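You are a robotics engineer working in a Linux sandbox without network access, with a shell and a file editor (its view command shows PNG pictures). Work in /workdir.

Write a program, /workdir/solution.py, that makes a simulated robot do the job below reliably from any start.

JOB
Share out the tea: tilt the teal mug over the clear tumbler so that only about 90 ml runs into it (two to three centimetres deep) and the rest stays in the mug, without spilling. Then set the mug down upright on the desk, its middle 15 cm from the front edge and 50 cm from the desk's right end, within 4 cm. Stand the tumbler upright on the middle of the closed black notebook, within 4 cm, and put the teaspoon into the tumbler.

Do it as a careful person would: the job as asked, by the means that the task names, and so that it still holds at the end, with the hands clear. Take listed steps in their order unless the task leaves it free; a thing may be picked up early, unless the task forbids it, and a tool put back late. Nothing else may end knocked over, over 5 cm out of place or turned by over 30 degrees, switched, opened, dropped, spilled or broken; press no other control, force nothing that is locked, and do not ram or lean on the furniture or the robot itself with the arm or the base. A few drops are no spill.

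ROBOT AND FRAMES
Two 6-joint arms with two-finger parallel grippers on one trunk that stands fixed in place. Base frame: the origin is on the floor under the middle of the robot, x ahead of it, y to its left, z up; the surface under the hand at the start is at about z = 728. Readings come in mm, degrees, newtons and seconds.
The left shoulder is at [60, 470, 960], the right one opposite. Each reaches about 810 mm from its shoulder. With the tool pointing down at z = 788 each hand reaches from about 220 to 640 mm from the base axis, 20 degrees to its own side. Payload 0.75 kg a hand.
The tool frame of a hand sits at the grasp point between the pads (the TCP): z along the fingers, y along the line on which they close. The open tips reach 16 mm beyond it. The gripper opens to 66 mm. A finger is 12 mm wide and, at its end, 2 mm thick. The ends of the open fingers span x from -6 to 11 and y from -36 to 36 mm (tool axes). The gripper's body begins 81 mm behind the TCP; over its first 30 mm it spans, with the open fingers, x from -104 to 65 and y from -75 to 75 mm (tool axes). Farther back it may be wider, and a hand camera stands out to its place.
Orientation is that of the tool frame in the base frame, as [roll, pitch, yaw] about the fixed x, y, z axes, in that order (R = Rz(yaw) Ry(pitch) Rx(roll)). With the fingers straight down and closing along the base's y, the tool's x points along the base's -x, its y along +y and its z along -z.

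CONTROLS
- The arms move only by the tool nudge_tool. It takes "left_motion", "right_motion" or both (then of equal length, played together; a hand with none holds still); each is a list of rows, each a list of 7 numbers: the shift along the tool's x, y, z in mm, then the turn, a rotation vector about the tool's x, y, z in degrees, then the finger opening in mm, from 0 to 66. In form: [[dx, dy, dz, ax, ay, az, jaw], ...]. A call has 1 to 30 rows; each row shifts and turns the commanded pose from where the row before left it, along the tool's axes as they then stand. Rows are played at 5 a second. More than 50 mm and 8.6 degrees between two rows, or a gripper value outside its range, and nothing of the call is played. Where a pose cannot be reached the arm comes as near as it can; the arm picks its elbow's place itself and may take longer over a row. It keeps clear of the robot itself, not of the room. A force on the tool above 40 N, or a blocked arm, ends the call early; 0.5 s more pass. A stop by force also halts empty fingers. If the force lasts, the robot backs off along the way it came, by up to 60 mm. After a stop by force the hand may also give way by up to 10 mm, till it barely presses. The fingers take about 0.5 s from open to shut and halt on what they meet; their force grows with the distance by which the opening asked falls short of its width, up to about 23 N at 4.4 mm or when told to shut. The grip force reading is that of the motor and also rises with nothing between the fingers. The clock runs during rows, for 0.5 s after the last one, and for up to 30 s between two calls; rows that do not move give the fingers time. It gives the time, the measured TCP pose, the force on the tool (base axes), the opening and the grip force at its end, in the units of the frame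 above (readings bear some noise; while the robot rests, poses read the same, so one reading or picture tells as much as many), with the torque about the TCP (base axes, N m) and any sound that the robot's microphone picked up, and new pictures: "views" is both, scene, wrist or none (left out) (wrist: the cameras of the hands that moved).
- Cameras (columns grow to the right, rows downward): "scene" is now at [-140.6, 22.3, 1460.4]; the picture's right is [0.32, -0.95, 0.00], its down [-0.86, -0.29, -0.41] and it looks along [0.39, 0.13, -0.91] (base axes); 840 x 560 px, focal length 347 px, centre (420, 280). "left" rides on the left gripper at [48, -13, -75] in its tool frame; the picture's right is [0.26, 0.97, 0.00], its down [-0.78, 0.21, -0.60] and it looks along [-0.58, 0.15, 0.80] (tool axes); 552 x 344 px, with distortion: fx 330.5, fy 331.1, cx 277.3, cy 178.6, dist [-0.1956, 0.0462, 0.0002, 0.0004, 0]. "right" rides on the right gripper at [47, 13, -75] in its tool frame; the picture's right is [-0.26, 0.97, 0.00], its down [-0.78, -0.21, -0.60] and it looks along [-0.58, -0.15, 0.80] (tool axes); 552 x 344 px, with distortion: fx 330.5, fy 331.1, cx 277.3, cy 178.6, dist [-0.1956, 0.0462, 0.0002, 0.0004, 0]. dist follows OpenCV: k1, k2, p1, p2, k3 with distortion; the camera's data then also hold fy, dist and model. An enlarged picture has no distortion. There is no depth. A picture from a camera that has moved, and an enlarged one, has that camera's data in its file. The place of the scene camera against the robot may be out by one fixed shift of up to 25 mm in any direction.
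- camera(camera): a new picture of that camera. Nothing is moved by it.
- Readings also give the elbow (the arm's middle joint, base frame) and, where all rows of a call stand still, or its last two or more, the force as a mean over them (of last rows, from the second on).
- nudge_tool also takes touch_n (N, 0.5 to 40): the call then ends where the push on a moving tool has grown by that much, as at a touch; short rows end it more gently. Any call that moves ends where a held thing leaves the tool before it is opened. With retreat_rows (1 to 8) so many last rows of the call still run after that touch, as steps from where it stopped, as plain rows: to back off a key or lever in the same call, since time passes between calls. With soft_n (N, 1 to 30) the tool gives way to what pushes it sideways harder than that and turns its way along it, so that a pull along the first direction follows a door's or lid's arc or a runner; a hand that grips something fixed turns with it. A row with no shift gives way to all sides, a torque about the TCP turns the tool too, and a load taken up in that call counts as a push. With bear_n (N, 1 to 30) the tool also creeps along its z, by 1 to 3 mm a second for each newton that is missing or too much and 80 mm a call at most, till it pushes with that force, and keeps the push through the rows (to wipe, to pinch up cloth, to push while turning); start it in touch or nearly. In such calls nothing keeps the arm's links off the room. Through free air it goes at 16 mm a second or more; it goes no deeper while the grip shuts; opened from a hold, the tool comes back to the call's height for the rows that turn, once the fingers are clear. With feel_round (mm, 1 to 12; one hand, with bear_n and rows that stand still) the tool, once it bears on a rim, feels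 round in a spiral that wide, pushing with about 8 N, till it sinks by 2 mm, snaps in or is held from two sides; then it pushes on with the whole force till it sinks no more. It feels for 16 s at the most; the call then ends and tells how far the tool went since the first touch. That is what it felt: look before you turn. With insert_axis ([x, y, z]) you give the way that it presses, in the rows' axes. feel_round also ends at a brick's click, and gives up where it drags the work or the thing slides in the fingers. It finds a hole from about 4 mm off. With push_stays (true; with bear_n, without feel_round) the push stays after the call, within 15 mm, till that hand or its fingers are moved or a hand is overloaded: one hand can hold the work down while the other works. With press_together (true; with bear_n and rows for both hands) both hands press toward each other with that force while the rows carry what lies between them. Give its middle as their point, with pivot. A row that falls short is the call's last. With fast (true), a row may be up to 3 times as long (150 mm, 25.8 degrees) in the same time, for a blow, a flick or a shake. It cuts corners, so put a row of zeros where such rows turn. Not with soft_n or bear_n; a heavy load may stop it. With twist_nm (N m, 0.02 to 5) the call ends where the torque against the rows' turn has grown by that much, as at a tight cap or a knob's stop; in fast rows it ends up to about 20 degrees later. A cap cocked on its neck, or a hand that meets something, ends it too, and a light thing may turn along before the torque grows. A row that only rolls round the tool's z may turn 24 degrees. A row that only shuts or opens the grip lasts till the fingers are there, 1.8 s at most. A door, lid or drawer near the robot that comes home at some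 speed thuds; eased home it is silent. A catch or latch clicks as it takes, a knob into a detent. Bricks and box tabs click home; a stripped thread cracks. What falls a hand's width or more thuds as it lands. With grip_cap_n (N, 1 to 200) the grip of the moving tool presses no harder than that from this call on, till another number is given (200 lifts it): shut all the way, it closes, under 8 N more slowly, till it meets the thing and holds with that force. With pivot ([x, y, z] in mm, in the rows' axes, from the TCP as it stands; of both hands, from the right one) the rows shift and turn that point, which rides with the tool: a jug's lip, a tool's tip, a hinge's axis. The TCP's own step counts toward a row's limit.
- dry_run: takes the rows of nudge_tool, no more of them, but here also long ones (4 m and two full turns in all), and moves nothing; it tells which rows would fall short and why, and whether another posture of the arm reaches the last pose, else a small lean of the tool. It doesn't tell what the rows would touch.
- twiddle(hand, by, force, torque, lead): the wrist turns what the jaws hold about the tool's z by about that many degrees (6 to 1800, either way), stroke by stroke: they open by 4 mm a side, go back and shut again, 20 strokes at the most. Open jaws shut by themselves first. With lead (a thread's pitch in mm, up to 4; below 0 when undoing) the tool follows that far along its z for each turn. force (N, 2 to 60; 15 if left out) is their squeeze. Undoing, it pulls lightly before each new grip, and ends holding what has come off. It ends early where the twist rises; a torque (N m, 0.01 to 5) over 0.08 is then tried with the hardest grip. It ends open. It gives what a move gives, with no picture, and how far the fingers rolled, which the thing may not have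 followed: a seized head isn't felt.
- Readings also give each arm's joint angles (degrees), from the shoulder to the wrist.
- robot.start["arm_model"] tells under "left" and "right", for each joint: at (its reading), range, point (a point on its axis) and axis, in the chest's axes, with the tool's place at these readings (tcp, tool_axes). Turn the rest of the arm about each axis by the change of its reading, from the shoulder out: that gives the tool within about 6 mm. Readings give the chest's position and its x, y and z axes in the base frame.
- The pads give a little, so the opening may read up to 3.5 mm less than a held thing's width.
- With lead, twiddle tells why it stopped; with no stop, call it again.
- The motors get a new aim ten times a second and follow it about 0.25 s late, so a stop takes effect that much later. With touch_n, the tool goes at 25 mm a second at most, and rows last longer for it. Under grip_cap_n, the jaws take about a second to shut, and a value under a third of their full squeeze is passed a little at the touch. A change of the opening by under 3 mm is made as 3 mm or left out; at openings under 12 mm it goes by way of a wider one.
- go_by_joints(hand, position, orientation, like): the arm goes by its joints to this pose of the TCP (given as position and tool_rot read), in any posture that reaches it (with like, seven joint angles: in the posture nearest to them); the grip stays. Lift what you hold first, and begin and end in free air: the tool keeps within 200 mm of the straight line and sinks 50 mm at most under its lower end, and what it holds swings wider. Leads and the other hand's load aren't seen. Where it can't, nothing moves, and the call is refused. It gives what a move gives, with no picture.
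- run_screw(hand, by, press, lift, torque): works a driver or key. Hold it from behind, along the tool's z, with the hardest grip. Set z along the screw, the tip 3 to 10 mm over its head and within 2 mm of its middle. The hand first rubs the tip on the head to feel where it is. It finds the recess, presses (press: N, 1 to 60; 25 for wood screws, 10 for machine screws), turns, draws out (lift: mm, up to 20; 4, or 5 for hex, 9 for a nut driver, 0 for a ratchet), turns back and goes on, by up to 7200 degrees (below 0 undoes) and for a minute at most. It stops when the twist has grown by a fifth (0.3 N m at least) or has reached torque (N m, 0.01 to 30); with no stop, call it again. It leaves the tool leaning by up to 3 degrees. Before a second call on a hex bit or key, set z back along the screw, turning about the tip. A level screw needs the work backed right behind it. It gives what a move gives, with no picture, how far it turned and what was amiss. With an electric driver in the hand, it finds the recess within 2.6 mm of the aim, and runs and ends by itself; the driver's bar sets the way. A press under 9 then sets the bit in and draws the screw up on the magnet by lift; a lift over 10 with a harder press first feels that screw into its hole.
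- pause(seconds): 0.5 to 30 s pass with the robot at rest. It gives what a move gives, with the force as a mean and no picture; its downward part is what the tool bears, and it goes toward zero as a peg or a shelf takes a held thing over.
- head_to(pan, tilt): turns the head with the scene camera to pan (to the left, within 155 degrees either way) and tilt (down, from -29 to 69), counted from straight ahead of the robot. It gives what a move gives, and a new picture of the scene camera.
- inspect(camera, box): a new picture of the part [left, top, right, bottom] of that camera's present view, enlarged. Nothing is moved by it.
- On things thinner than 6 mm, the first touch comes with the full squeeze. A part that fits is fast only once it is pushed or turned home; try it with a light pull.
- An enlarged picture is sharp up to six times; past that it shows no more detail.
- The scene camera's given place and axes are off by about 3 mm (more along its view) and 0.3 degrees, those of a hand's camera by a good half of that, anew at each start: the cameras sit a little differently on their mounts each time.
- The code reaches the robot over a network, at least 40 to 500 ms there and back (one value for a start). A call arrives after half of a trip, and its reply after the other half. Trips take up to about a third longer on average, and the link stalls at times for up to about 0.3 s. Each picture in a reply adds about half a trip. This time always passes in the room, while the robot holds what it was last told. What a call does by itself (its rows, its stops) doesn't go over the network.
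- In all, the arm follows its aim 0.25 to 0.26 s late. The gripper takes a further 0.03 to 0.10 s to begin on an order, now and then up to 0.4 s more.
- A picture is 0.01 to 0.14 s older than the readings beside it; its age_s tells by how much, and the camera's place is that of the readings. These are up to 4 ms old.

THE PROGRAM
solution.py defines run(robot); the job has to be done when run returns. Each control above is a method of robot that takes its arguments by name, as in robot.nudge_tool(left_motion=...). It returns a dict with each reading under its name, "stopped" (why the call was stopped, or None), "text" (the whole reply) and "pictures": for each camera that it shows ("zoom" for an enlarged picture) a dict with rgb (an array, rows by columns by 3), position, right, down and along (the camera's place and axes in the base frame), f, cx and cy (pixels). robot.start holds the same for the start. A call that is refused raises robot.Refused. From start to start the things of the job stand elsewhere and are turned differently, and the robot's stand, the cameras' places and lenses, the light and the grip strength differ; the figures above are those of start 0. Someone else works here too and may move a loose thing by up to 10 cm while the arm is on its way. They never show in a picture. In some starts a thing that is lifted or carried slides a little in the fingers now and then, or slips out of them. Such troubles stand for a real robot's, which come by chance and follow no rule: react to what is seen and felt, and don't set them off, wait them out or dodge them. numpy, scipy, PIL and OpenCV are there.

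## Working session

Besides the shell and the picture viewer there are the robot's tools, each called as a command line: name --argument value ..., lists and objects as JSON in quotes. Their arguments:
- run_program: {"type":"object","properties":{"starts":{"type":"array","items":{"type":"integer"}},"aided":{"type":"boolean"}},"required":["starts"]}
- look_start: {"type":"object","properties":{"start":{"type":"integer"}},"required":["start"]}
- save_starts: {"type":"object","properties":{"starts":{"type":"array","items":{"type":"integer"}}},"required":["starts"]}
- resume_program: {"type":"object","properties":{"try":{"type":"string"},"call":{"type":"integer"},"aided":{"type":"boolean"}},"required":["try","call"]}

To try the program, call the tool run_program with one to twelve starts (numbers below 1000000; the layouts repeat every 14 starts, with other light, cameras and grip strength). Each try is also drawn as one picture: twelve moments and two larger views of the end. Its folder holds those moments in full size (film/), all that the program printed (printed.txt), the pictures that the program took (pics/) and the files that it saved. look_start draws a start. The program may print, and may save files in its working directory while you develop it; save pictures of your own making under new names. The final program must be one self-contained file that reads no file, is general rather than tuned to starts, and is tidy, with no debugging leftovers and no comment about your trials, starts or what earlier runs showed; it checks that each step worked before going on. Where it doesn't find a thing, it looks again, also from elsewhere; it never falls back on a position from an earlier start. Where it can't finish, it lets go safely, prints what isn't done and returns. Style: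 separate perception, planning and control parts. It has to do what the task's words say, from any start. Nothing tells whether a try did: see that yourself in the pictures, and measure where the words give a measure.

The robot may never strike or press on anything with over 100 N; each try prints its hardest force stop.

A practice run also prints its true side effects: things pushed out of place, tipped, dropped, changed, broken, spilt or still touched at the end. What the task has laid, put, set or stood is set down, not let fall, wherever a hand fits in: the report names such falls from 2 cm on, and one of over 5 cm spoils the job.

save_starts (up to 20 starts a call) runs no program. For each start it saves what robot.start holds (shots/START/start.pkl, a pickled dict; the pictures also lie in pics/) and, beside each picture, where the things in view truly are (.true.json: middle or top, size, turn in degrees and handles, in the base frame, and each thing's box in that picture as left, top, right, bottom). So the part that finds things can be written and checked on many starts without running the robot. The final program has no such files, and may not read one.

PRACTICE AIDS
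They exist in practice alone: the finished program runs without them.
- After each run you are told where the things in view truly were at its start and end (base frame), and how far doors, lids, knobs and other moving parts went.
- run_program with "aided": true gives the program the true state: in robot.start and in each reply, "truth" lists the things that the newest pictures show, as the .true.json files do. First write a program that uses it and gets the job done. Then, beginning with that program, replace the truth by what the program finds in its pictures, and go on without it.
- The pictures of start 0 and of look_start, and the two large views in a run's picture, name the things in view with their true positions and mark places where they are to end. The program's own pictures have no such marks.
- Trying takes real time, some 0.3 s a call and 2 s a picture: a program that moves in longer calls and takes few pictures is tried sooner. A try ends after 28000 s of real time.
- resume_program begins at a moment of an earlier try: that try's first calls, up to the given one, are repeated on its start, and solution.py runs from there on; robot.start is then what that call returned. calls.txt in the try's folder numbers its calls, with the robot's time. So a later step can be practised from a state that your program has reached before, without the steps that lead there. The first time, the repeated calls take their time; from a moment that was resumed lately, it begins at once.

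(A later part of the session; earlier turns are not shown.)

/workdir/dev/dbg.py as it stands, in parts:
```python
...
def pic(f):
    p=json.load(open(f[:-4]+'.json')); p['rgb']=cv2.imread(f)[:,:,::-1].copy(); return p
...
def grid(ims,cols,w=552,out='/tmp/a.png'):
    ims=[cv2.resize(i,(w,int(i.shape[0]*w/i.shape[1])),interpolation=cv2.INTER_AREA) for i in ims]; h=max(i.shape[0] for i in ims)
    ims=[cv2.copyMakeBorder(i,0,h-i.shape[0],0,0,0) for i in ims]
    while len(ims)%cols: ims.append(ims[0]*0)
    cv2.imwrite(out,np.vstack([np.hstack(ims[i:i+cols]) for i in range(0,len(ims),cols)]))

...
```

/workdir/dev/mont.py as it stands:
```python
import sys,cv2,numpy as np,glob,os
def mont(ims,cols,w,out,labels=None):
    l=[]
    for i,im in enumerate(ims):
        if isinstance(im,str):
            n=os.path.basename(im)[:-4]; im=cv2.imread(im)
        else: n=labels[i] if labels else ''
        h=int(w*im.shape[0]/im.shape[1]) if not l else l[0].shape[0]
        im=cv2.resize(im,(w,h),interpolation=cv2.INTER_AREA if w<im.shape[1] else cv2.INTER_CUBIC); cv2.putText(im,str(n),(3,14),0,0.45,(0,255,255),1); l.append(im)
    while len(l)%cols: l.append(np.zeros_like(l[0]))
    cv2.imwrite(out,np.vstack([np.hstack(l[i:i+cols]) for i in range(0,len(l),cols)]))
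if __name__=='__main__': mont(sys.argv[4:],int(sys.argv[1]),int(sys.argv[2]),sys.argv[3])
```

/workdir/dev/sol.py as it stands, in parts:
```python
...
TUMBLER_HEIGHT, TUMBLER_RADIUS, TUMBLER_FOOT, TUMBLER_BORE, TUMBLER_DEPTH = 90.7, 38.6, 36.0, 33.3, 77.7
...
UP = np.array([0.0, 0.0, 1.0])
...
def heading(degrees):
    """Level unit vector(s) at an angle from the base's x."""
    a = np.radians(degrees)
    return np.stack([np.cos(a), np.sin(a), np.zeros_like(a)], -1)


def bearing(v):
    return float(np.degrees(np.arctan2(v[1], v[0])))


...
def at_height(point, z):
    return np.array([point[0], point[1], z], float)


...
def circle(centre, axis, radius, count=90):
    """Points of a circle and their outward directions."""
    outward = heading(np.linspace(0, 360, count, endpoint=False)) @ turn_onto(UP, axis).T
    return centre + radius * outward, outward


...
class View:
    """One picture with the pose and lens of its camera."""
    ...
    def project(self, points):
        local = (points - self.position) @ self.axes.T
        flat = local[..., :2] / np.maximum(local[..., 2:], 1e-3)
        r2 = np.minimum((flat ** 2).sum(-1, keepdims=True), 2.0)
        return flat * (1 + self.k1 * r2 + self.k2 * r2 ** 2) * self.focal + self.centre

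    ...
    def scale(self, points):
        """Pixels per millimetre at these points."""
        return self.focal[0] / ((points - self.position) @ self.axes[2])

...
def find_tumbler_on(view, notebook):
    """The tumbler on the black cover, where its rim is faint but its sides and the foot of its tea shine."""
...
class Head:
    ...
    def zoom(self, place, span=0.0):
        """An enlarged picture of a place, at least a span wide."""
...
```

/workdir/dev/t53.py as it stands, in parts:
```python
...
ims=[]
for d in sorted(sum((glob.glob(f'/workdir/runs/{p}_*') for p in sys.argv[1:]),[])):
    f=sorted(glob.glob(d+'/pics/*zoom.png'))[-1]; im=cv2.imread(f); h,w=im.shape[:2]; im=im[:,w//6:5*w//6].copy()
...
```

View /tmp/a.png

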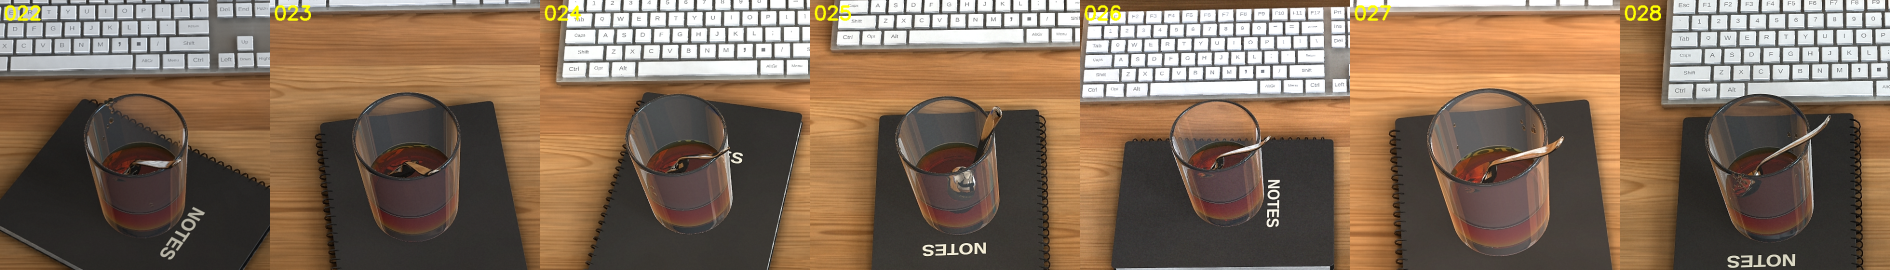

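```bash
cd /workdir/dev; ls ../runs/053_start50025/pics/*.png | tail -9; python - <<'E'
from dbg import *
fs=sorted(glob.glob('/workdir/runs/053_start50025/pics/*zoom.png'))
ims=[cv2.imread(f) for f in fs[-7:]]
ims=[np.clip(i*1.4,0,255).astype(np.uint8) for i in (ims[0],ims[1],ims[-2],ims[-1])]
grid(ims,2,800)
E
```

```text
../runs/053_start50025/pics/238_left.png
../runs/053_start50025/pics/240_left.png
../runs/053_start50025/pics/255_zoom.png
../runs/053_start50025/pics/256_zoom.png
../runs/053_start50025/pics/263_zoom.png
../runs/053_start50025/pics/264_zoom.png
../runs/053_start50025/pics/265_zoom.png
../runs/053_start50025/pics/266_zoom.png
../runs/053_start50025/pics/267_zoom.png
```

View /tmp/a.png

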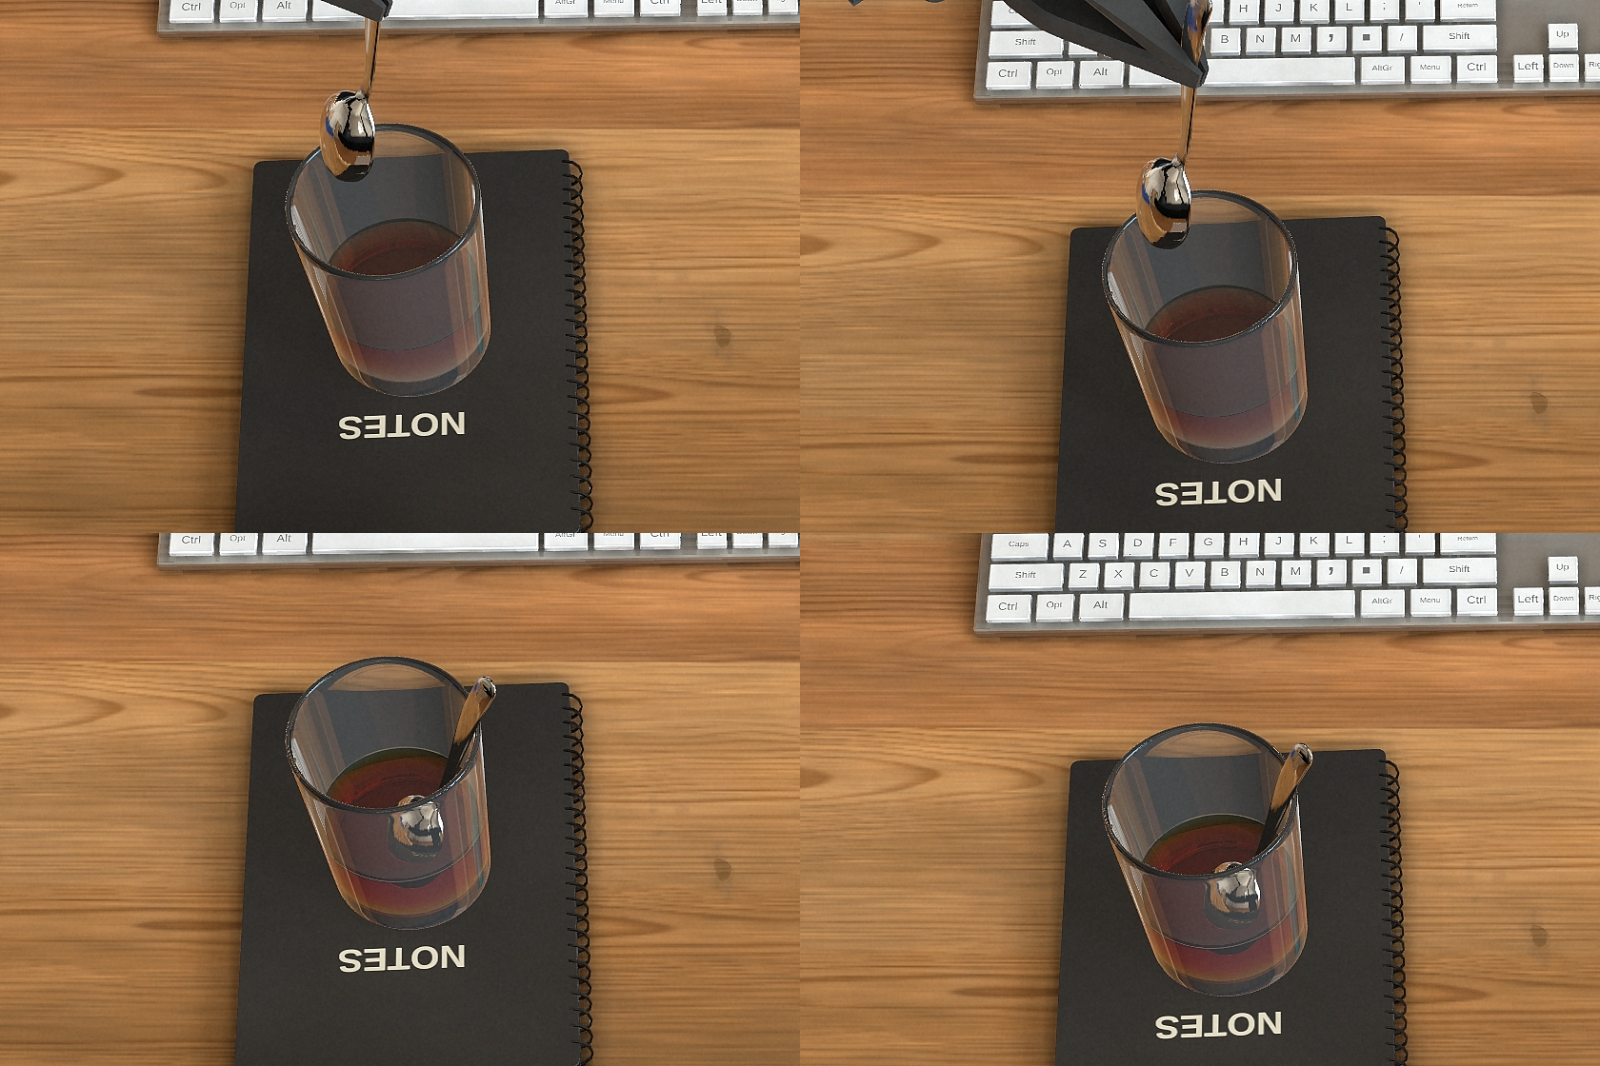

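View /workdir/runs/053_start50025/film.png

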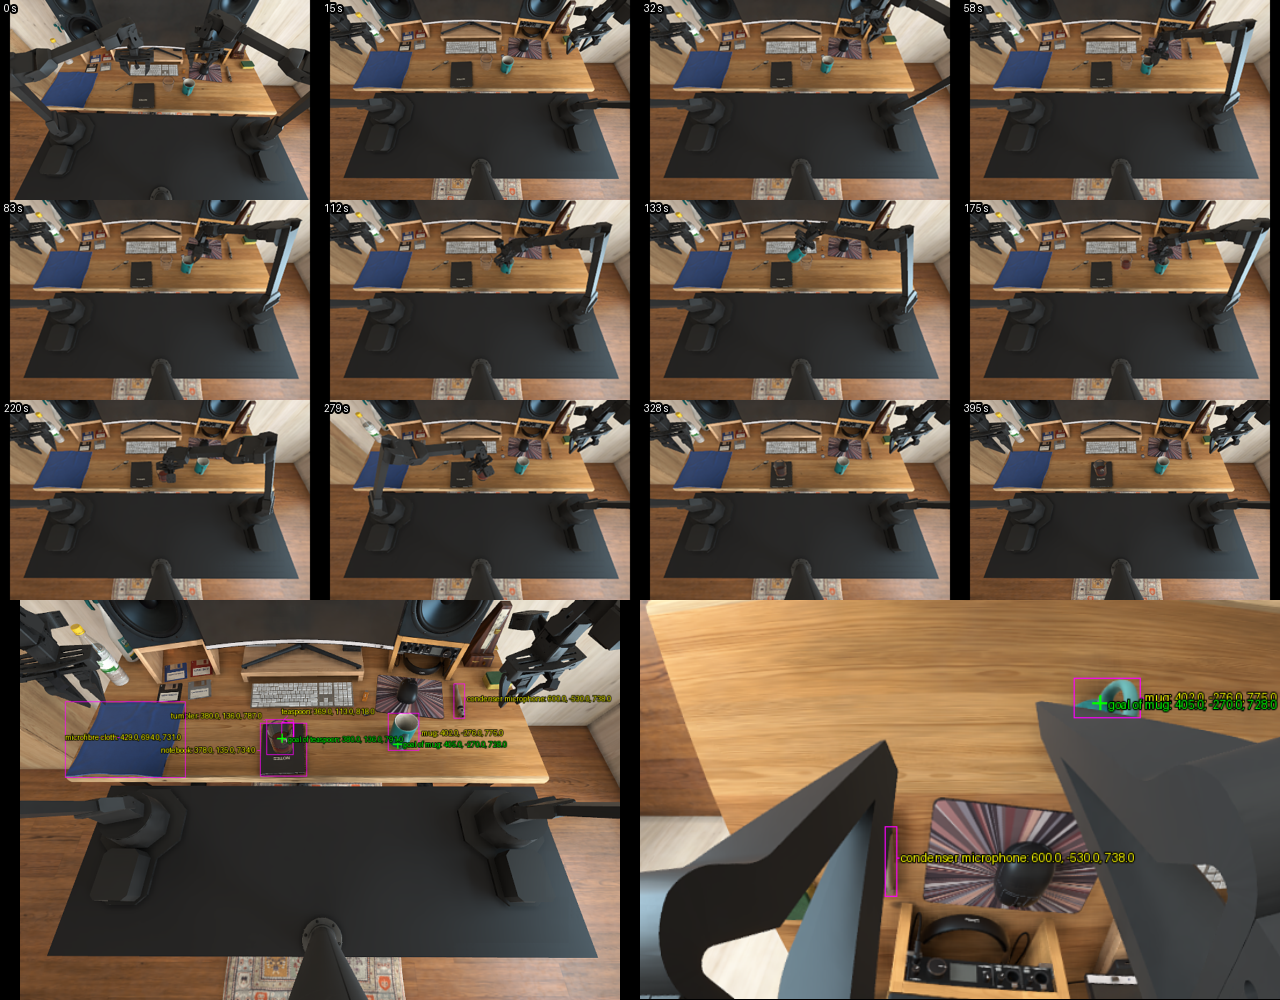

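```bash
cd /workdir/dev; tail -62 ../runs/052_start50021/calls.txt | tr '\n' ';' | cut -c1-1800; echo; ls ../runs/052_start50021/pics/*.png | tail -22 | xargs -n1 basename | tr '\n' ' '; echo; grep -n "TUMBLER_\|SHARE" ../solution.py | head -30; grep -n "def .*tea\|def .*volume\|def .*level" ../solution.py; cat show.py
```

```text
115 188.7 s inspect;116 189.3 s inspect;117 192.8 s inspect;118 201.2 s inspect;119 206.2 s nudge_tool;120 211.2 s nudge_tool;121 211.2 s camera;122 213.8 s nudge_tool;123 214.8 s nudge_tool;124 214.8 s camera;125 216.3 s nudge_tool;126 217.3 s nudge_tool;127 218.2 s nudge_tool;128 219.2 s nudge_tool;129 220.2 s nudge_tool;130 221.1 s nudge_tool;131 222.1 s nudge_tool;132 223.0 s nudge_tool;133 223.9 s nudge_tool;134 225.5 s nudge_tool;135 227.8 s nudge_tool;136 228.9 s nudge_tool;137 232.1 s nudge_tool;138 236.9 s nudge_tool;139 241.6 s nudge_tool;140 241.7 s inspect;141 241.8 s inspect;142 242.0 s inspect;143 242.6 s inspect;144 246.4 s inspect;145 257.0 s inspect;146 261.8 s nudge_tool;147 266.6 s nudge_tool;148 266.6 s camera;149 269.7 s nudge_tool;150 269.7 s camera;151 271.4 s nudge_tool;152 272.3 s nudge_tool;153 273.3 s nudge_tool;154 274.2 s nudge_tool;155 275.2 s nudge_tool;156 276.1 s nudge_tool;157 277.1 s nudge_tool;158 278.0 s nudge_tool;159 279.0 s nudge_tool;160 280.3 s nudge_tool;161 283.5 s nudge_tool;162 290.1 s nudge_tool;163 296.4 s nudge_tool;164 296.5 s inspect;165 301.7 s inspect;166 303.9 s nudge_tool;167 304.9 s nudge_tool;168 309.2 s nudge_tool;169 310.6 s nudge_tool;170 312.8 s nudge_tool;171 318.9 s nudge_tool;172 319.0 s inspect;173 319.1 s inspect;174 319.4 s inspect;175 320.0 s inspect;176 324.6 s inspect;

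137_zoom.png 138_zoom.png 139_zoom.png 140_zoom.png 142_zoom.png 146_left.png 149_left.png 168_zoom.png 169_zoom.png 170_zoom.png 171_zoom.png 172_zoom.png 173_zoom.png 177_left.png 179_left.png 195_zoom.png 196_zoom.png 204_zoom.png 205_zoom.png 206_zoom.png 207_zoom.png 208_zoom.png 
17:SHARE = 90.0
26:TUMBLER_HEIGHT, TUMBLER_RADIUS, TUMBLER_FOOT, TUMBLER_BORE, TUMBLER_DEPTH = 90.7, 38.6, 36.0, 33.3, 77.7
27:MUG_SECTION, TUMBLER_SECTION = np.pi * MUG_BORE ** 2 / 1000, np.pi * TUMBLER_BORE ** 2 / 1000
346:    margin = int(TUMBLER_RADIUS) + 5
357:        inner, middle, outer = (shifted(outward * (TUMBLER_RADIUS + d)) for d in (-3, 0, 3))
411:    return [Contour(*circle(rim, axis, TUMBLER_RADIUS), view.light, ridge=2.0)]
433:    drop = tea_below_rim(view, tumbler.rim, TUMBLER_BORE, range(30, 80, 8))
434:    return None if drop is None else TUMBLER_SECTION * (TUMBLER_DEPTH - drop)
442:    drop = TUMBLER_DEPTH - tea / TUMBLER_SECTION
443:    places = rim_places(view, view.light, at_height(near, DESK + TUMBLER_HEIGHT), size, ridge=True)
447:        return at_height(p, DESK + TUMBLER_HEIGHT * axis[2] + TUMBLER_FOOT * np.hypot(*axis[:2])), axis
452:        level = Contour(rim - drop * axis + TUMBLER_BORE * far, far, -view.light)
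466:    top = notebook.centre[2] + TUMBLER_HEIGHT
473:            side = np.linspace(TUMBLER_RADIUS * outward - 25 * UP, TUMBLER_FOOT * outward - 75 * UP, 25)
476:        foot = rim - TUMBLER_DEPTH * UP + (TUMBLER_BORE + 1) * front
654:    surface, surface_before = (vessel.rim - 0.55 * TUMBLER_HEIGHT * UP for vessel in (tumbler, tumbler_before))
656:    inside = np.linalg.norm(points - surface, axis=-1) < TUMBLER_BORE - 3
915:MUG_RISE, TUMBLER_RISE, SPOON_RISE = TUMBLER_HEIGHT + CARRY_GAP, 56.0, 110.0
997:    margin = np.maximum(-beside - 4, np.minimum(beside, inland(front, places)) - 20) - TUMBLER_FOOT
1000:    return places[best] + (TUMBLER_HEIGHT + NOTEBOOK_THICKNESS * (beside[best] < 0)) * UP
1005:    middle, relay = notebook.centre + TUMBLER_HEIGHT * UP, relay_place(notebook, front)
1026:    frames = free_frames(tumbler.rim, 0, TUMBLER_RADIUS + 5, clutter, front)
1145:    tip = tumbler.rim + (above_floor - TUMBLER_DEPTH) * UP + 0.55 * (90 - slope) * heading(facing)
1157:    x, y, z = ((circle(tumbler.rim, UP, TUMBLER_RADIUS)[0] - tool.position) @ tool.axes).T
1463:            by_tea = first_of(self.see_tumbler(at_height(tea, DESK + TUMBLER_HEIGHT)) for tea in teas)
1568:        bite, room = dry_bite(TUMBLER_DEPTH - self.in_tumbler / TUMBLER_SECTION), self.room(self.tumbler)
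1569:        grasps = transfer_grasps(rim_grasps(self.tumbler, bite, room, TUMBLER_RISE), spots, room, TUMBLER_RISE)
1570:        self.take_vessel("tumbler", self.tumbler, grasps, TUMBLER_RISE + NOTEBOOK_THICKNESS)
1688:            self.stand(self.carry_over(any_facing([(0.0, origin.position)]), self.room(self.tumbler), TUMBLER_RISE))
1738:        frame = self.carry_over(spots, self.room(self.tumbler), TUMBLER_RISE)
176:    def teal(self):
332:def teal_blobs(view):
337:def tea_blobs(view):
418:def tea_below_rim(view, rim, bore, drops):
426:def tea_in_mug(view, mug):
432:def tea_in_tumbler(view, tumbler):
437:def find_tumbler(view, near, size, tea, least=0.4):
1050:def tilt_holding(volume):
1716:    def share_tea(self):
1852:    def tea_is_shared(self):
import sys
from dbg import *
run=sys.argv[1]; cols=int(sys.argv[2]); w=int(sys.argv[3])
ims=[]
for n in sys.argv[4:]:
    f=glob.glob(f'/workdir/runs/{run}/pics/{int(n):03d}_*.png')[0]; im=cv2.imread(f)
    im=cv2.resize(im,(w,int(im.shape[0]*w/im.shape[1])),interpolation=cv2.INTER_AREA); cv2.putText(im,n,(4,18),0,0.6,(0,255,255),2); ims.append(im)
grid(ims,cols,w=w)
```

```bash
cd /workdir/dev; cat dbg.py | head -50; sed -n 150,200p ../solution.py; sed -n 415,482p ../solution.py; python show.py 052_start50021 3 600 142 149 172 173 177 179
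```

```text
import sol,numpy as np,cv2,json,glob,pickle,time
from sol import *
from mont import mont
np.set_printoptions(precision=1,suppress=True,linewidth=200)
FITS=[]; MATCH=[]
_fo=sol.fit_outline; _bm=sol.best_match
def fo(view,outline,*a,**k):
    f=_fo(view,outline,*a,**k); FITS.append((view,outline,f)); return f
def bm(*a):
    m=_bm(*a); MATCH.append(m); return m
sol.fit_outline=fo; sol.best_match=bm
def last():
    "best fit since last call"
    b=max(FITS,key=lambda e:e[2].quality); FITS.clear(); return b
def draw(e,crop=0,z=1):
    view,outline,f=e
    im=cv2.resize(view.rgb[:,:,::-1].astype(np.uint8),None,fx=z,fy=z,interpolation=cv2.INTER_CUBIC)
    U=np.concatenate([contour_pixels(view,c)[0] for c in outline(f.params)])
    for u in U:
        if view.shows(u): cv2.circle(im,tuple(np.round(((u+.5)*z-.5)*16).astype(int)),14,(0,255,0),-1,cv2.LINE_AA,4)
    if crop:
        c=((U.min(0)+U.max(0))/2*z).astype(int); im=cv2.getRectSubPix(im,(crop,crop),(float(c[0]),float(c[1])))
    cv2.putText(im,'%.2f'%f.quality,(3,im.shape[0]-5),0,0.5,(0,255,255),1)
    return im
def pic(f):
    p=json.load(open(f[:-4]+'.json')); p['rgb']=cv2.imread(f)[:,:,::-1].copy(); return p
def trace(run):
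    d=pickle.load(open(f'/workdir/runs/{run}/trace.pkl','rb')); return {n:(name,r) for n,name,r in d['calls']},d['views']
def reading(C,n,side):
    while side+'_position' not in C[n][1]: n-=1
    r=C[n][1]; return Pose(np.array(r[side+'_position'],float),Rotation.from_euler('xyz',r[side+'_tool_rot'],degrees=True).as_matrix()),r[side+'_width']
def truth(C,n,name):
    while n>0:
        for t in C[n][1].get('truth') or []:
            if t['name']==name: return t
        n-=1
def toolview(C,n,side):
    v=View(C[n][1]['pictures'][side]); t,w=reading(C,n,side)
    v.position=t.axes.T@(v.position-t.position); v.axes=v.axes@t.axes; return v,w
def handview(C,n,side):
    v=View(C[n][1]['pictures'][side]); t,w=reading(C,n,side)
    for sign in (-1,1): v.blocked|=v.silhouette(t.position+((FINGER+[0,w/2,0])*[1,sign,1])@t.axes.T)
    return v,t,w
def drawm(e,**k):
    im=draw(e,**k); c,_=cv2.findContours(e[0].blocked,cv2.RETR_LIST,cv2.CHAIN_APPROX_SIMPLE); cv2.drawContours(im,c,-1,(0,0,255),1); return im
def grid(ims,cols,w=552,out='/tmp/a.png'):
    ims=[cv2.resize(i,(w,int(i.shape[0]*w/i.shape[1])),interpolation=cv2.INTER_AREA) for i in ims]; h=max(i.shape[0] for i in ims)
    ims=[cv2.copyMakeBorder(i,0,h-i.shape[0],0,0,0) for i in ims]
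    while len(ims)%cols: ims.append(ims[0]*0)
    cv2.imwrite(out,np.vstack([np.hstack(ims[i:i+cols]) for i in range(0,len(ims),cols)]))
        crossing = self.position + reach * (points - self.position)
        covered = (crossing[..., 0] < PLATFORM_FRONT + 6) & (np.abs(crossing[..., 1]) < PLATFORM_SIDE + 6)
        return covered & (points[..., 2] < PLATFORM_TOP - 30)

    def top_view(self, image, centre, size, step, angle=0.0):
        """An image resampled on a level grid (rows along the angle): values, what is seen, points."""
        rows, columns = (np.arange(-half, half + 1) * step for half in (int(s / 2 / step) for s in size))
        points = centre + rows[:, None, None] * heading(angle) + columns[None, :, None] * heading(angle + 90)
        blur = 0.4 * step * abs(self.scale(centre))
        pixels = self.project(points)
        values = sample(cv2.GaussianBlur(image, (0, 0), min(blur, 4.0)) if blur > 0.5 else image, pixels)
        return values, self.shows(pixels) & ~self.behind_platform(points), points

    @cached_property
    def _smooth(self):
        return np.moveaxis(cv2.GaussianBlur(self.rgb, (0, 0), 0.7), -1, 0)

    @cached_property
    def red(self):
        return np.log(self._smooth[0] + 15)

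    @cached_property
    def light(self):
        return np.log(self._smooth.sum(0) + 30)

    @cached_property
    def teal(self):
        r, g, b = self._smooth
        return 3 * ((g + b) / 2 - r) / (r + g + b + 30)

    @cached_property
    def white(self):
        """Higher on the mug's rim than on its body, even where that glares."""
        return self.red - np.maximum(self.teal, 0)

    @cached_property
    def warmth(self):
        """High on wood, low on metal and on anything grey or black."""
        r, _, b = self._smooth
        return (r - b) / (r + b + 40)


def sample(image, pixels):
    pixels = np.clip(pixels, -1e4, 1e4).astype(np.float32)
    if pixels.ndim == 2:
        return sample(image, pixels[None])[0]
    return cv2.remap(image, pixels[..., 0], pixels[..., 1], cv2.INTER_LINEAR, borderMode=cv2.BORDER_REPLICATE)


def ramp(values, low, high):
    return np.clip((values - low) / (high - low), 0, 1)
    return [Contour(*circle(rim, axis, MUG_RADIUS), view.red)]


def tea_below_rim(view, rim, bore, drops):
    """How far below a rim the tea stands, from where it meets the far wall."""
    outward = heading(bearing(rim - view.position) + np.linspace(-35, 35, 30))
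    fit = best_fit(fit_outline(view, lambda p: [Contour(rim - p[0] * UP + bore * outward, outward, -view.light)],
                               [drop], [20], [6, 3, 2], contrast=0.08) for drop in drops)
    return float(fit.params[0]) if fit.quality > 0.52 else None


def tea_in_mug(view, mug):
    rim = fit_outline(view, lambda p: mug_outline(view, p, UP), mug.rim, [10, 10, 10], [3, 2, 2]).params
    drop = tea_below_rim(view, rim, MUG_BORE, range(20, 80, 10))
    return None if drop is None else MUG_SECTION * (MUG_DEPTH - drop)


def tea_in_tumbler(view, tumbler):
    drop = tea_below_rim(view, tumbler.rim, TUMBLER_BORE, range(30, 80, 8))
    return None if drop is None else TUMBLER_SECTION * (TUMBLER_DEPTH - drop)


def find_tumbler(view, near, size, tea, least=0.4):
    """The tumbler with so much tea in it, in an area around a place, if at least this share of it shows.

    It stands on the desk, or else leans with its foot on the edge of something flat.
    """
    drop = TUMBLER_DEPTH - tea / TUMBLER_SECTION
    places = rim_places(view, view.light, at_height(near, DESK + TUMBLER_HEIGHT), size, ridge=True)

    def pose(p):
        axis = turn([p[3], p[4], 0]) @ UP
        return at_height(p, DESK + TUMBLER_HEIGHT * axis[2] + TUMBLER_FOOT * np.hypot(*axis[:2])), axis

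    def outline(p):
        rim, axis = pose(p)
        rim, far = rim + p[2] * UP, heading(bearing(rim - view.position) + np.linspace(-80, 80, 45))
        level = Contour(rim - drop * axis + TUMBLER_BORE * far, far, -view.light)
        return glass_rim(view, rim, axis) + [level] * (tea > 0)

    def fit_with(lean, reaches):
        return best_fit(fit_outline(view, outline, [*place[:2], 0, 0, 0], [10, 10, 1, lean, lean], reaches, 0.06)
                        for place in places)

    standing, leaning = fit_with(0.01, [3, 2, 2]), fit_with(9, [12, 8, 4, 2, 2])
    fit = leaning if leaning.quality > max(standing.quality + 0.25, 0.6) else standing
    return Vessel(*pose(fit.params)) if fit.quality > least else None


def find_tumbler_on(view, notebook):
    """The tumbler on the black cover, where its rim is faint but its sides and the foot of its tea shine."""
    top = notebook.centre[2] + TUMBLER_HEIGHT

    def outline(p):
        rim = at_height(p, top)
        toward = bearing(view.position - rim)
        contours = glass_rim(view, rim, UP)
        for outward in heading(toward + np.array([-86, 86])):
            side = np.linspace(TUMBLER_RADIUS * outward - 25 * UP, TUMBLER_FOOT * outward - 75 * UP, 25)
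            contours.append(Contour(rim + side, outward, view.red))
        front = heading(toward + np.linspace(-45, 45, 30))
        foot = rim - TUMBLER_DEPTH * UP + (TUMBLER_BORE + 1) * front
        return contours + [Contour(foot, front - UP, view.red)]

    steps = np.arange(-84, 85, 14)
    fit = best_fit(fit_outline(view, outline, notebook.centre[:2] + offset, [15, 15], [9, 4, 2, 2], contrast=0.06)
                   for offset in product(steps, steps))
    return Vessel(at_height(fit.params, top)) if fit.quality > 0.4 else None
```

View /tmp/a.png

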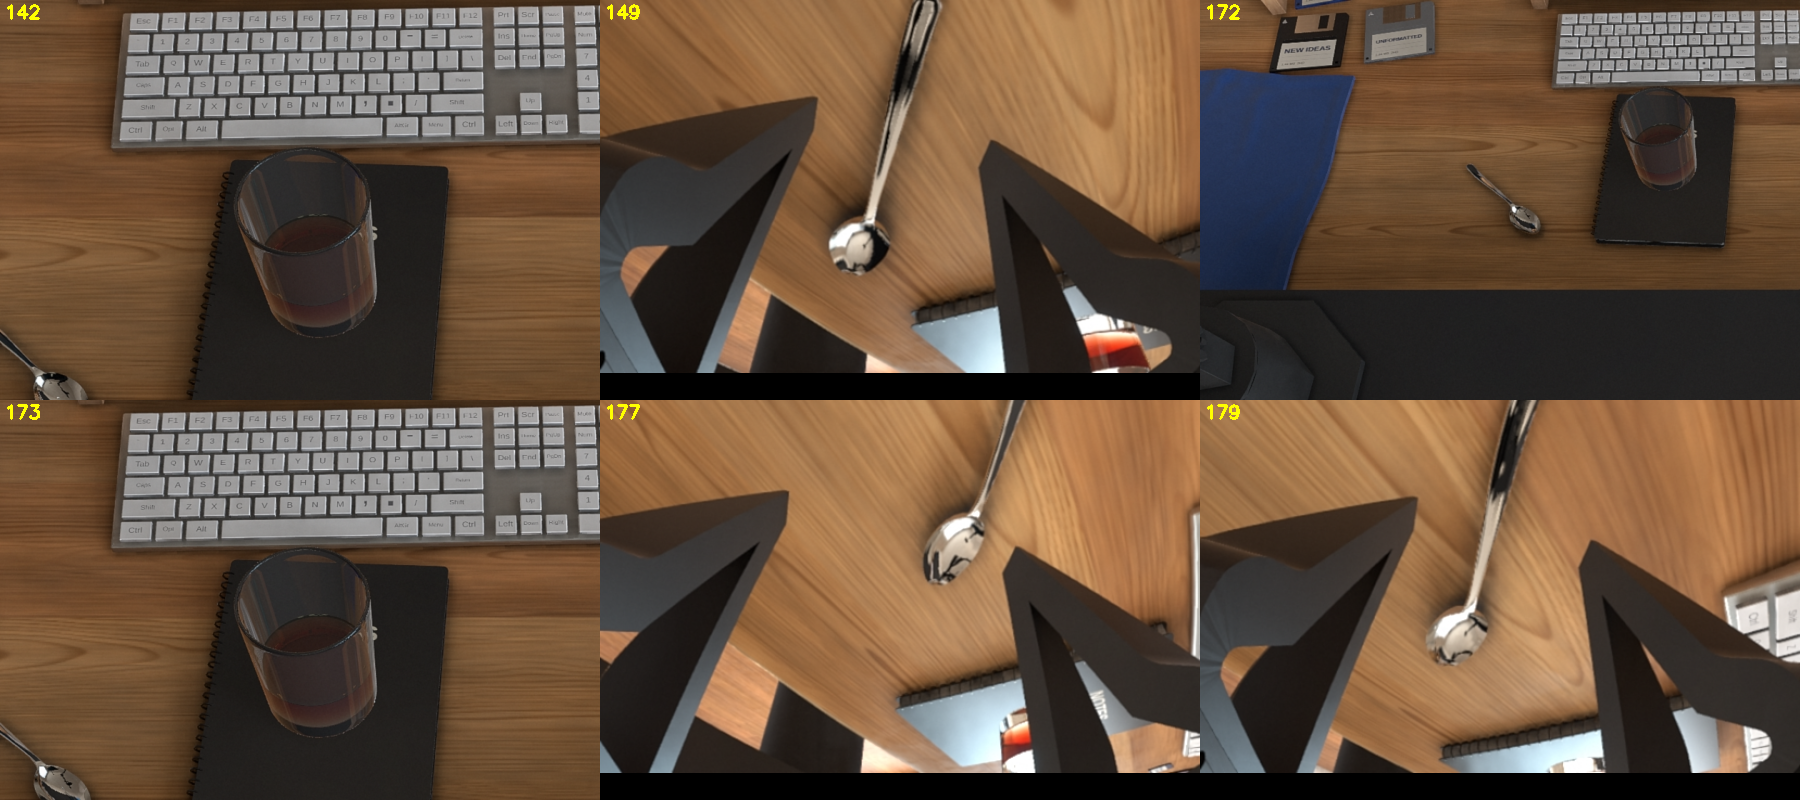

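```bash
cd /workdir/dev; cat > t60.py <<'E'
from dbg import *
import sys
from types import SimpleNamespace as NS
ims=[]
for d in sorted(sum((glob.glob(f'/workdir/runs/{p}_*') for p in sys.argv[1:]),[])):
    f=sorted(glob.glob(d+'/pics/*zoom.png'))[-1]; v=View(pic(f))
    h,w=v.rgb.shape[:2]
    p=pic(f); dirn=np.array(p['along'])+np.array(p['right'])*(w/2-p['cx'])/p['f']+np.array(p['down'])*(h/2-p['cy'])/p['f']
    c=np.array(p['position'])+dirn*(830.7-p['position'][2])/dirn[2]
    t=find_tumbler_on(v,NS(centre=at_height(c,741)))
    z=3; im=cv2.resize(np.clip(v.rgb[:,:,::-1]*1.7,0,255).astype(np.uint8),None,fx=z,fy=z,interpolation=cv2.INTER_CUBIC)
    tw=bearing(v.position-t.rim)
    for depth,col in ((0,(255,255,255)),(20,(0,255,0)),(30,(255,255,0))):
        for a in list(range(-40,41,10))+([] if depth==0 else list(range(140,221,10))):
            u=v.project((t.rim+(depth-TUMBLER_DEPTH)*UP+TUMBLER_BORE*heading(tw+a))[None])[0]
            cv2.circle(im,tuple(np.round((u+.5)*z).astype(int)),4,col,-1)
    u=v.project((t.rim-50*UP)[None])[0]*z; s=abs(v.scale(t.rim))*z
    im=cv2.getRectSubPix(im,(int(95*s),int(130*s)),(float(u[0]),float(u[1])))
    cv2.putText(im,d[-3:],(8,60),0,2,(0,255,255),4); ims.append(im)
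grid(ims,7,275)
E
python t60.py 052 053
```

```text
(no output)
```

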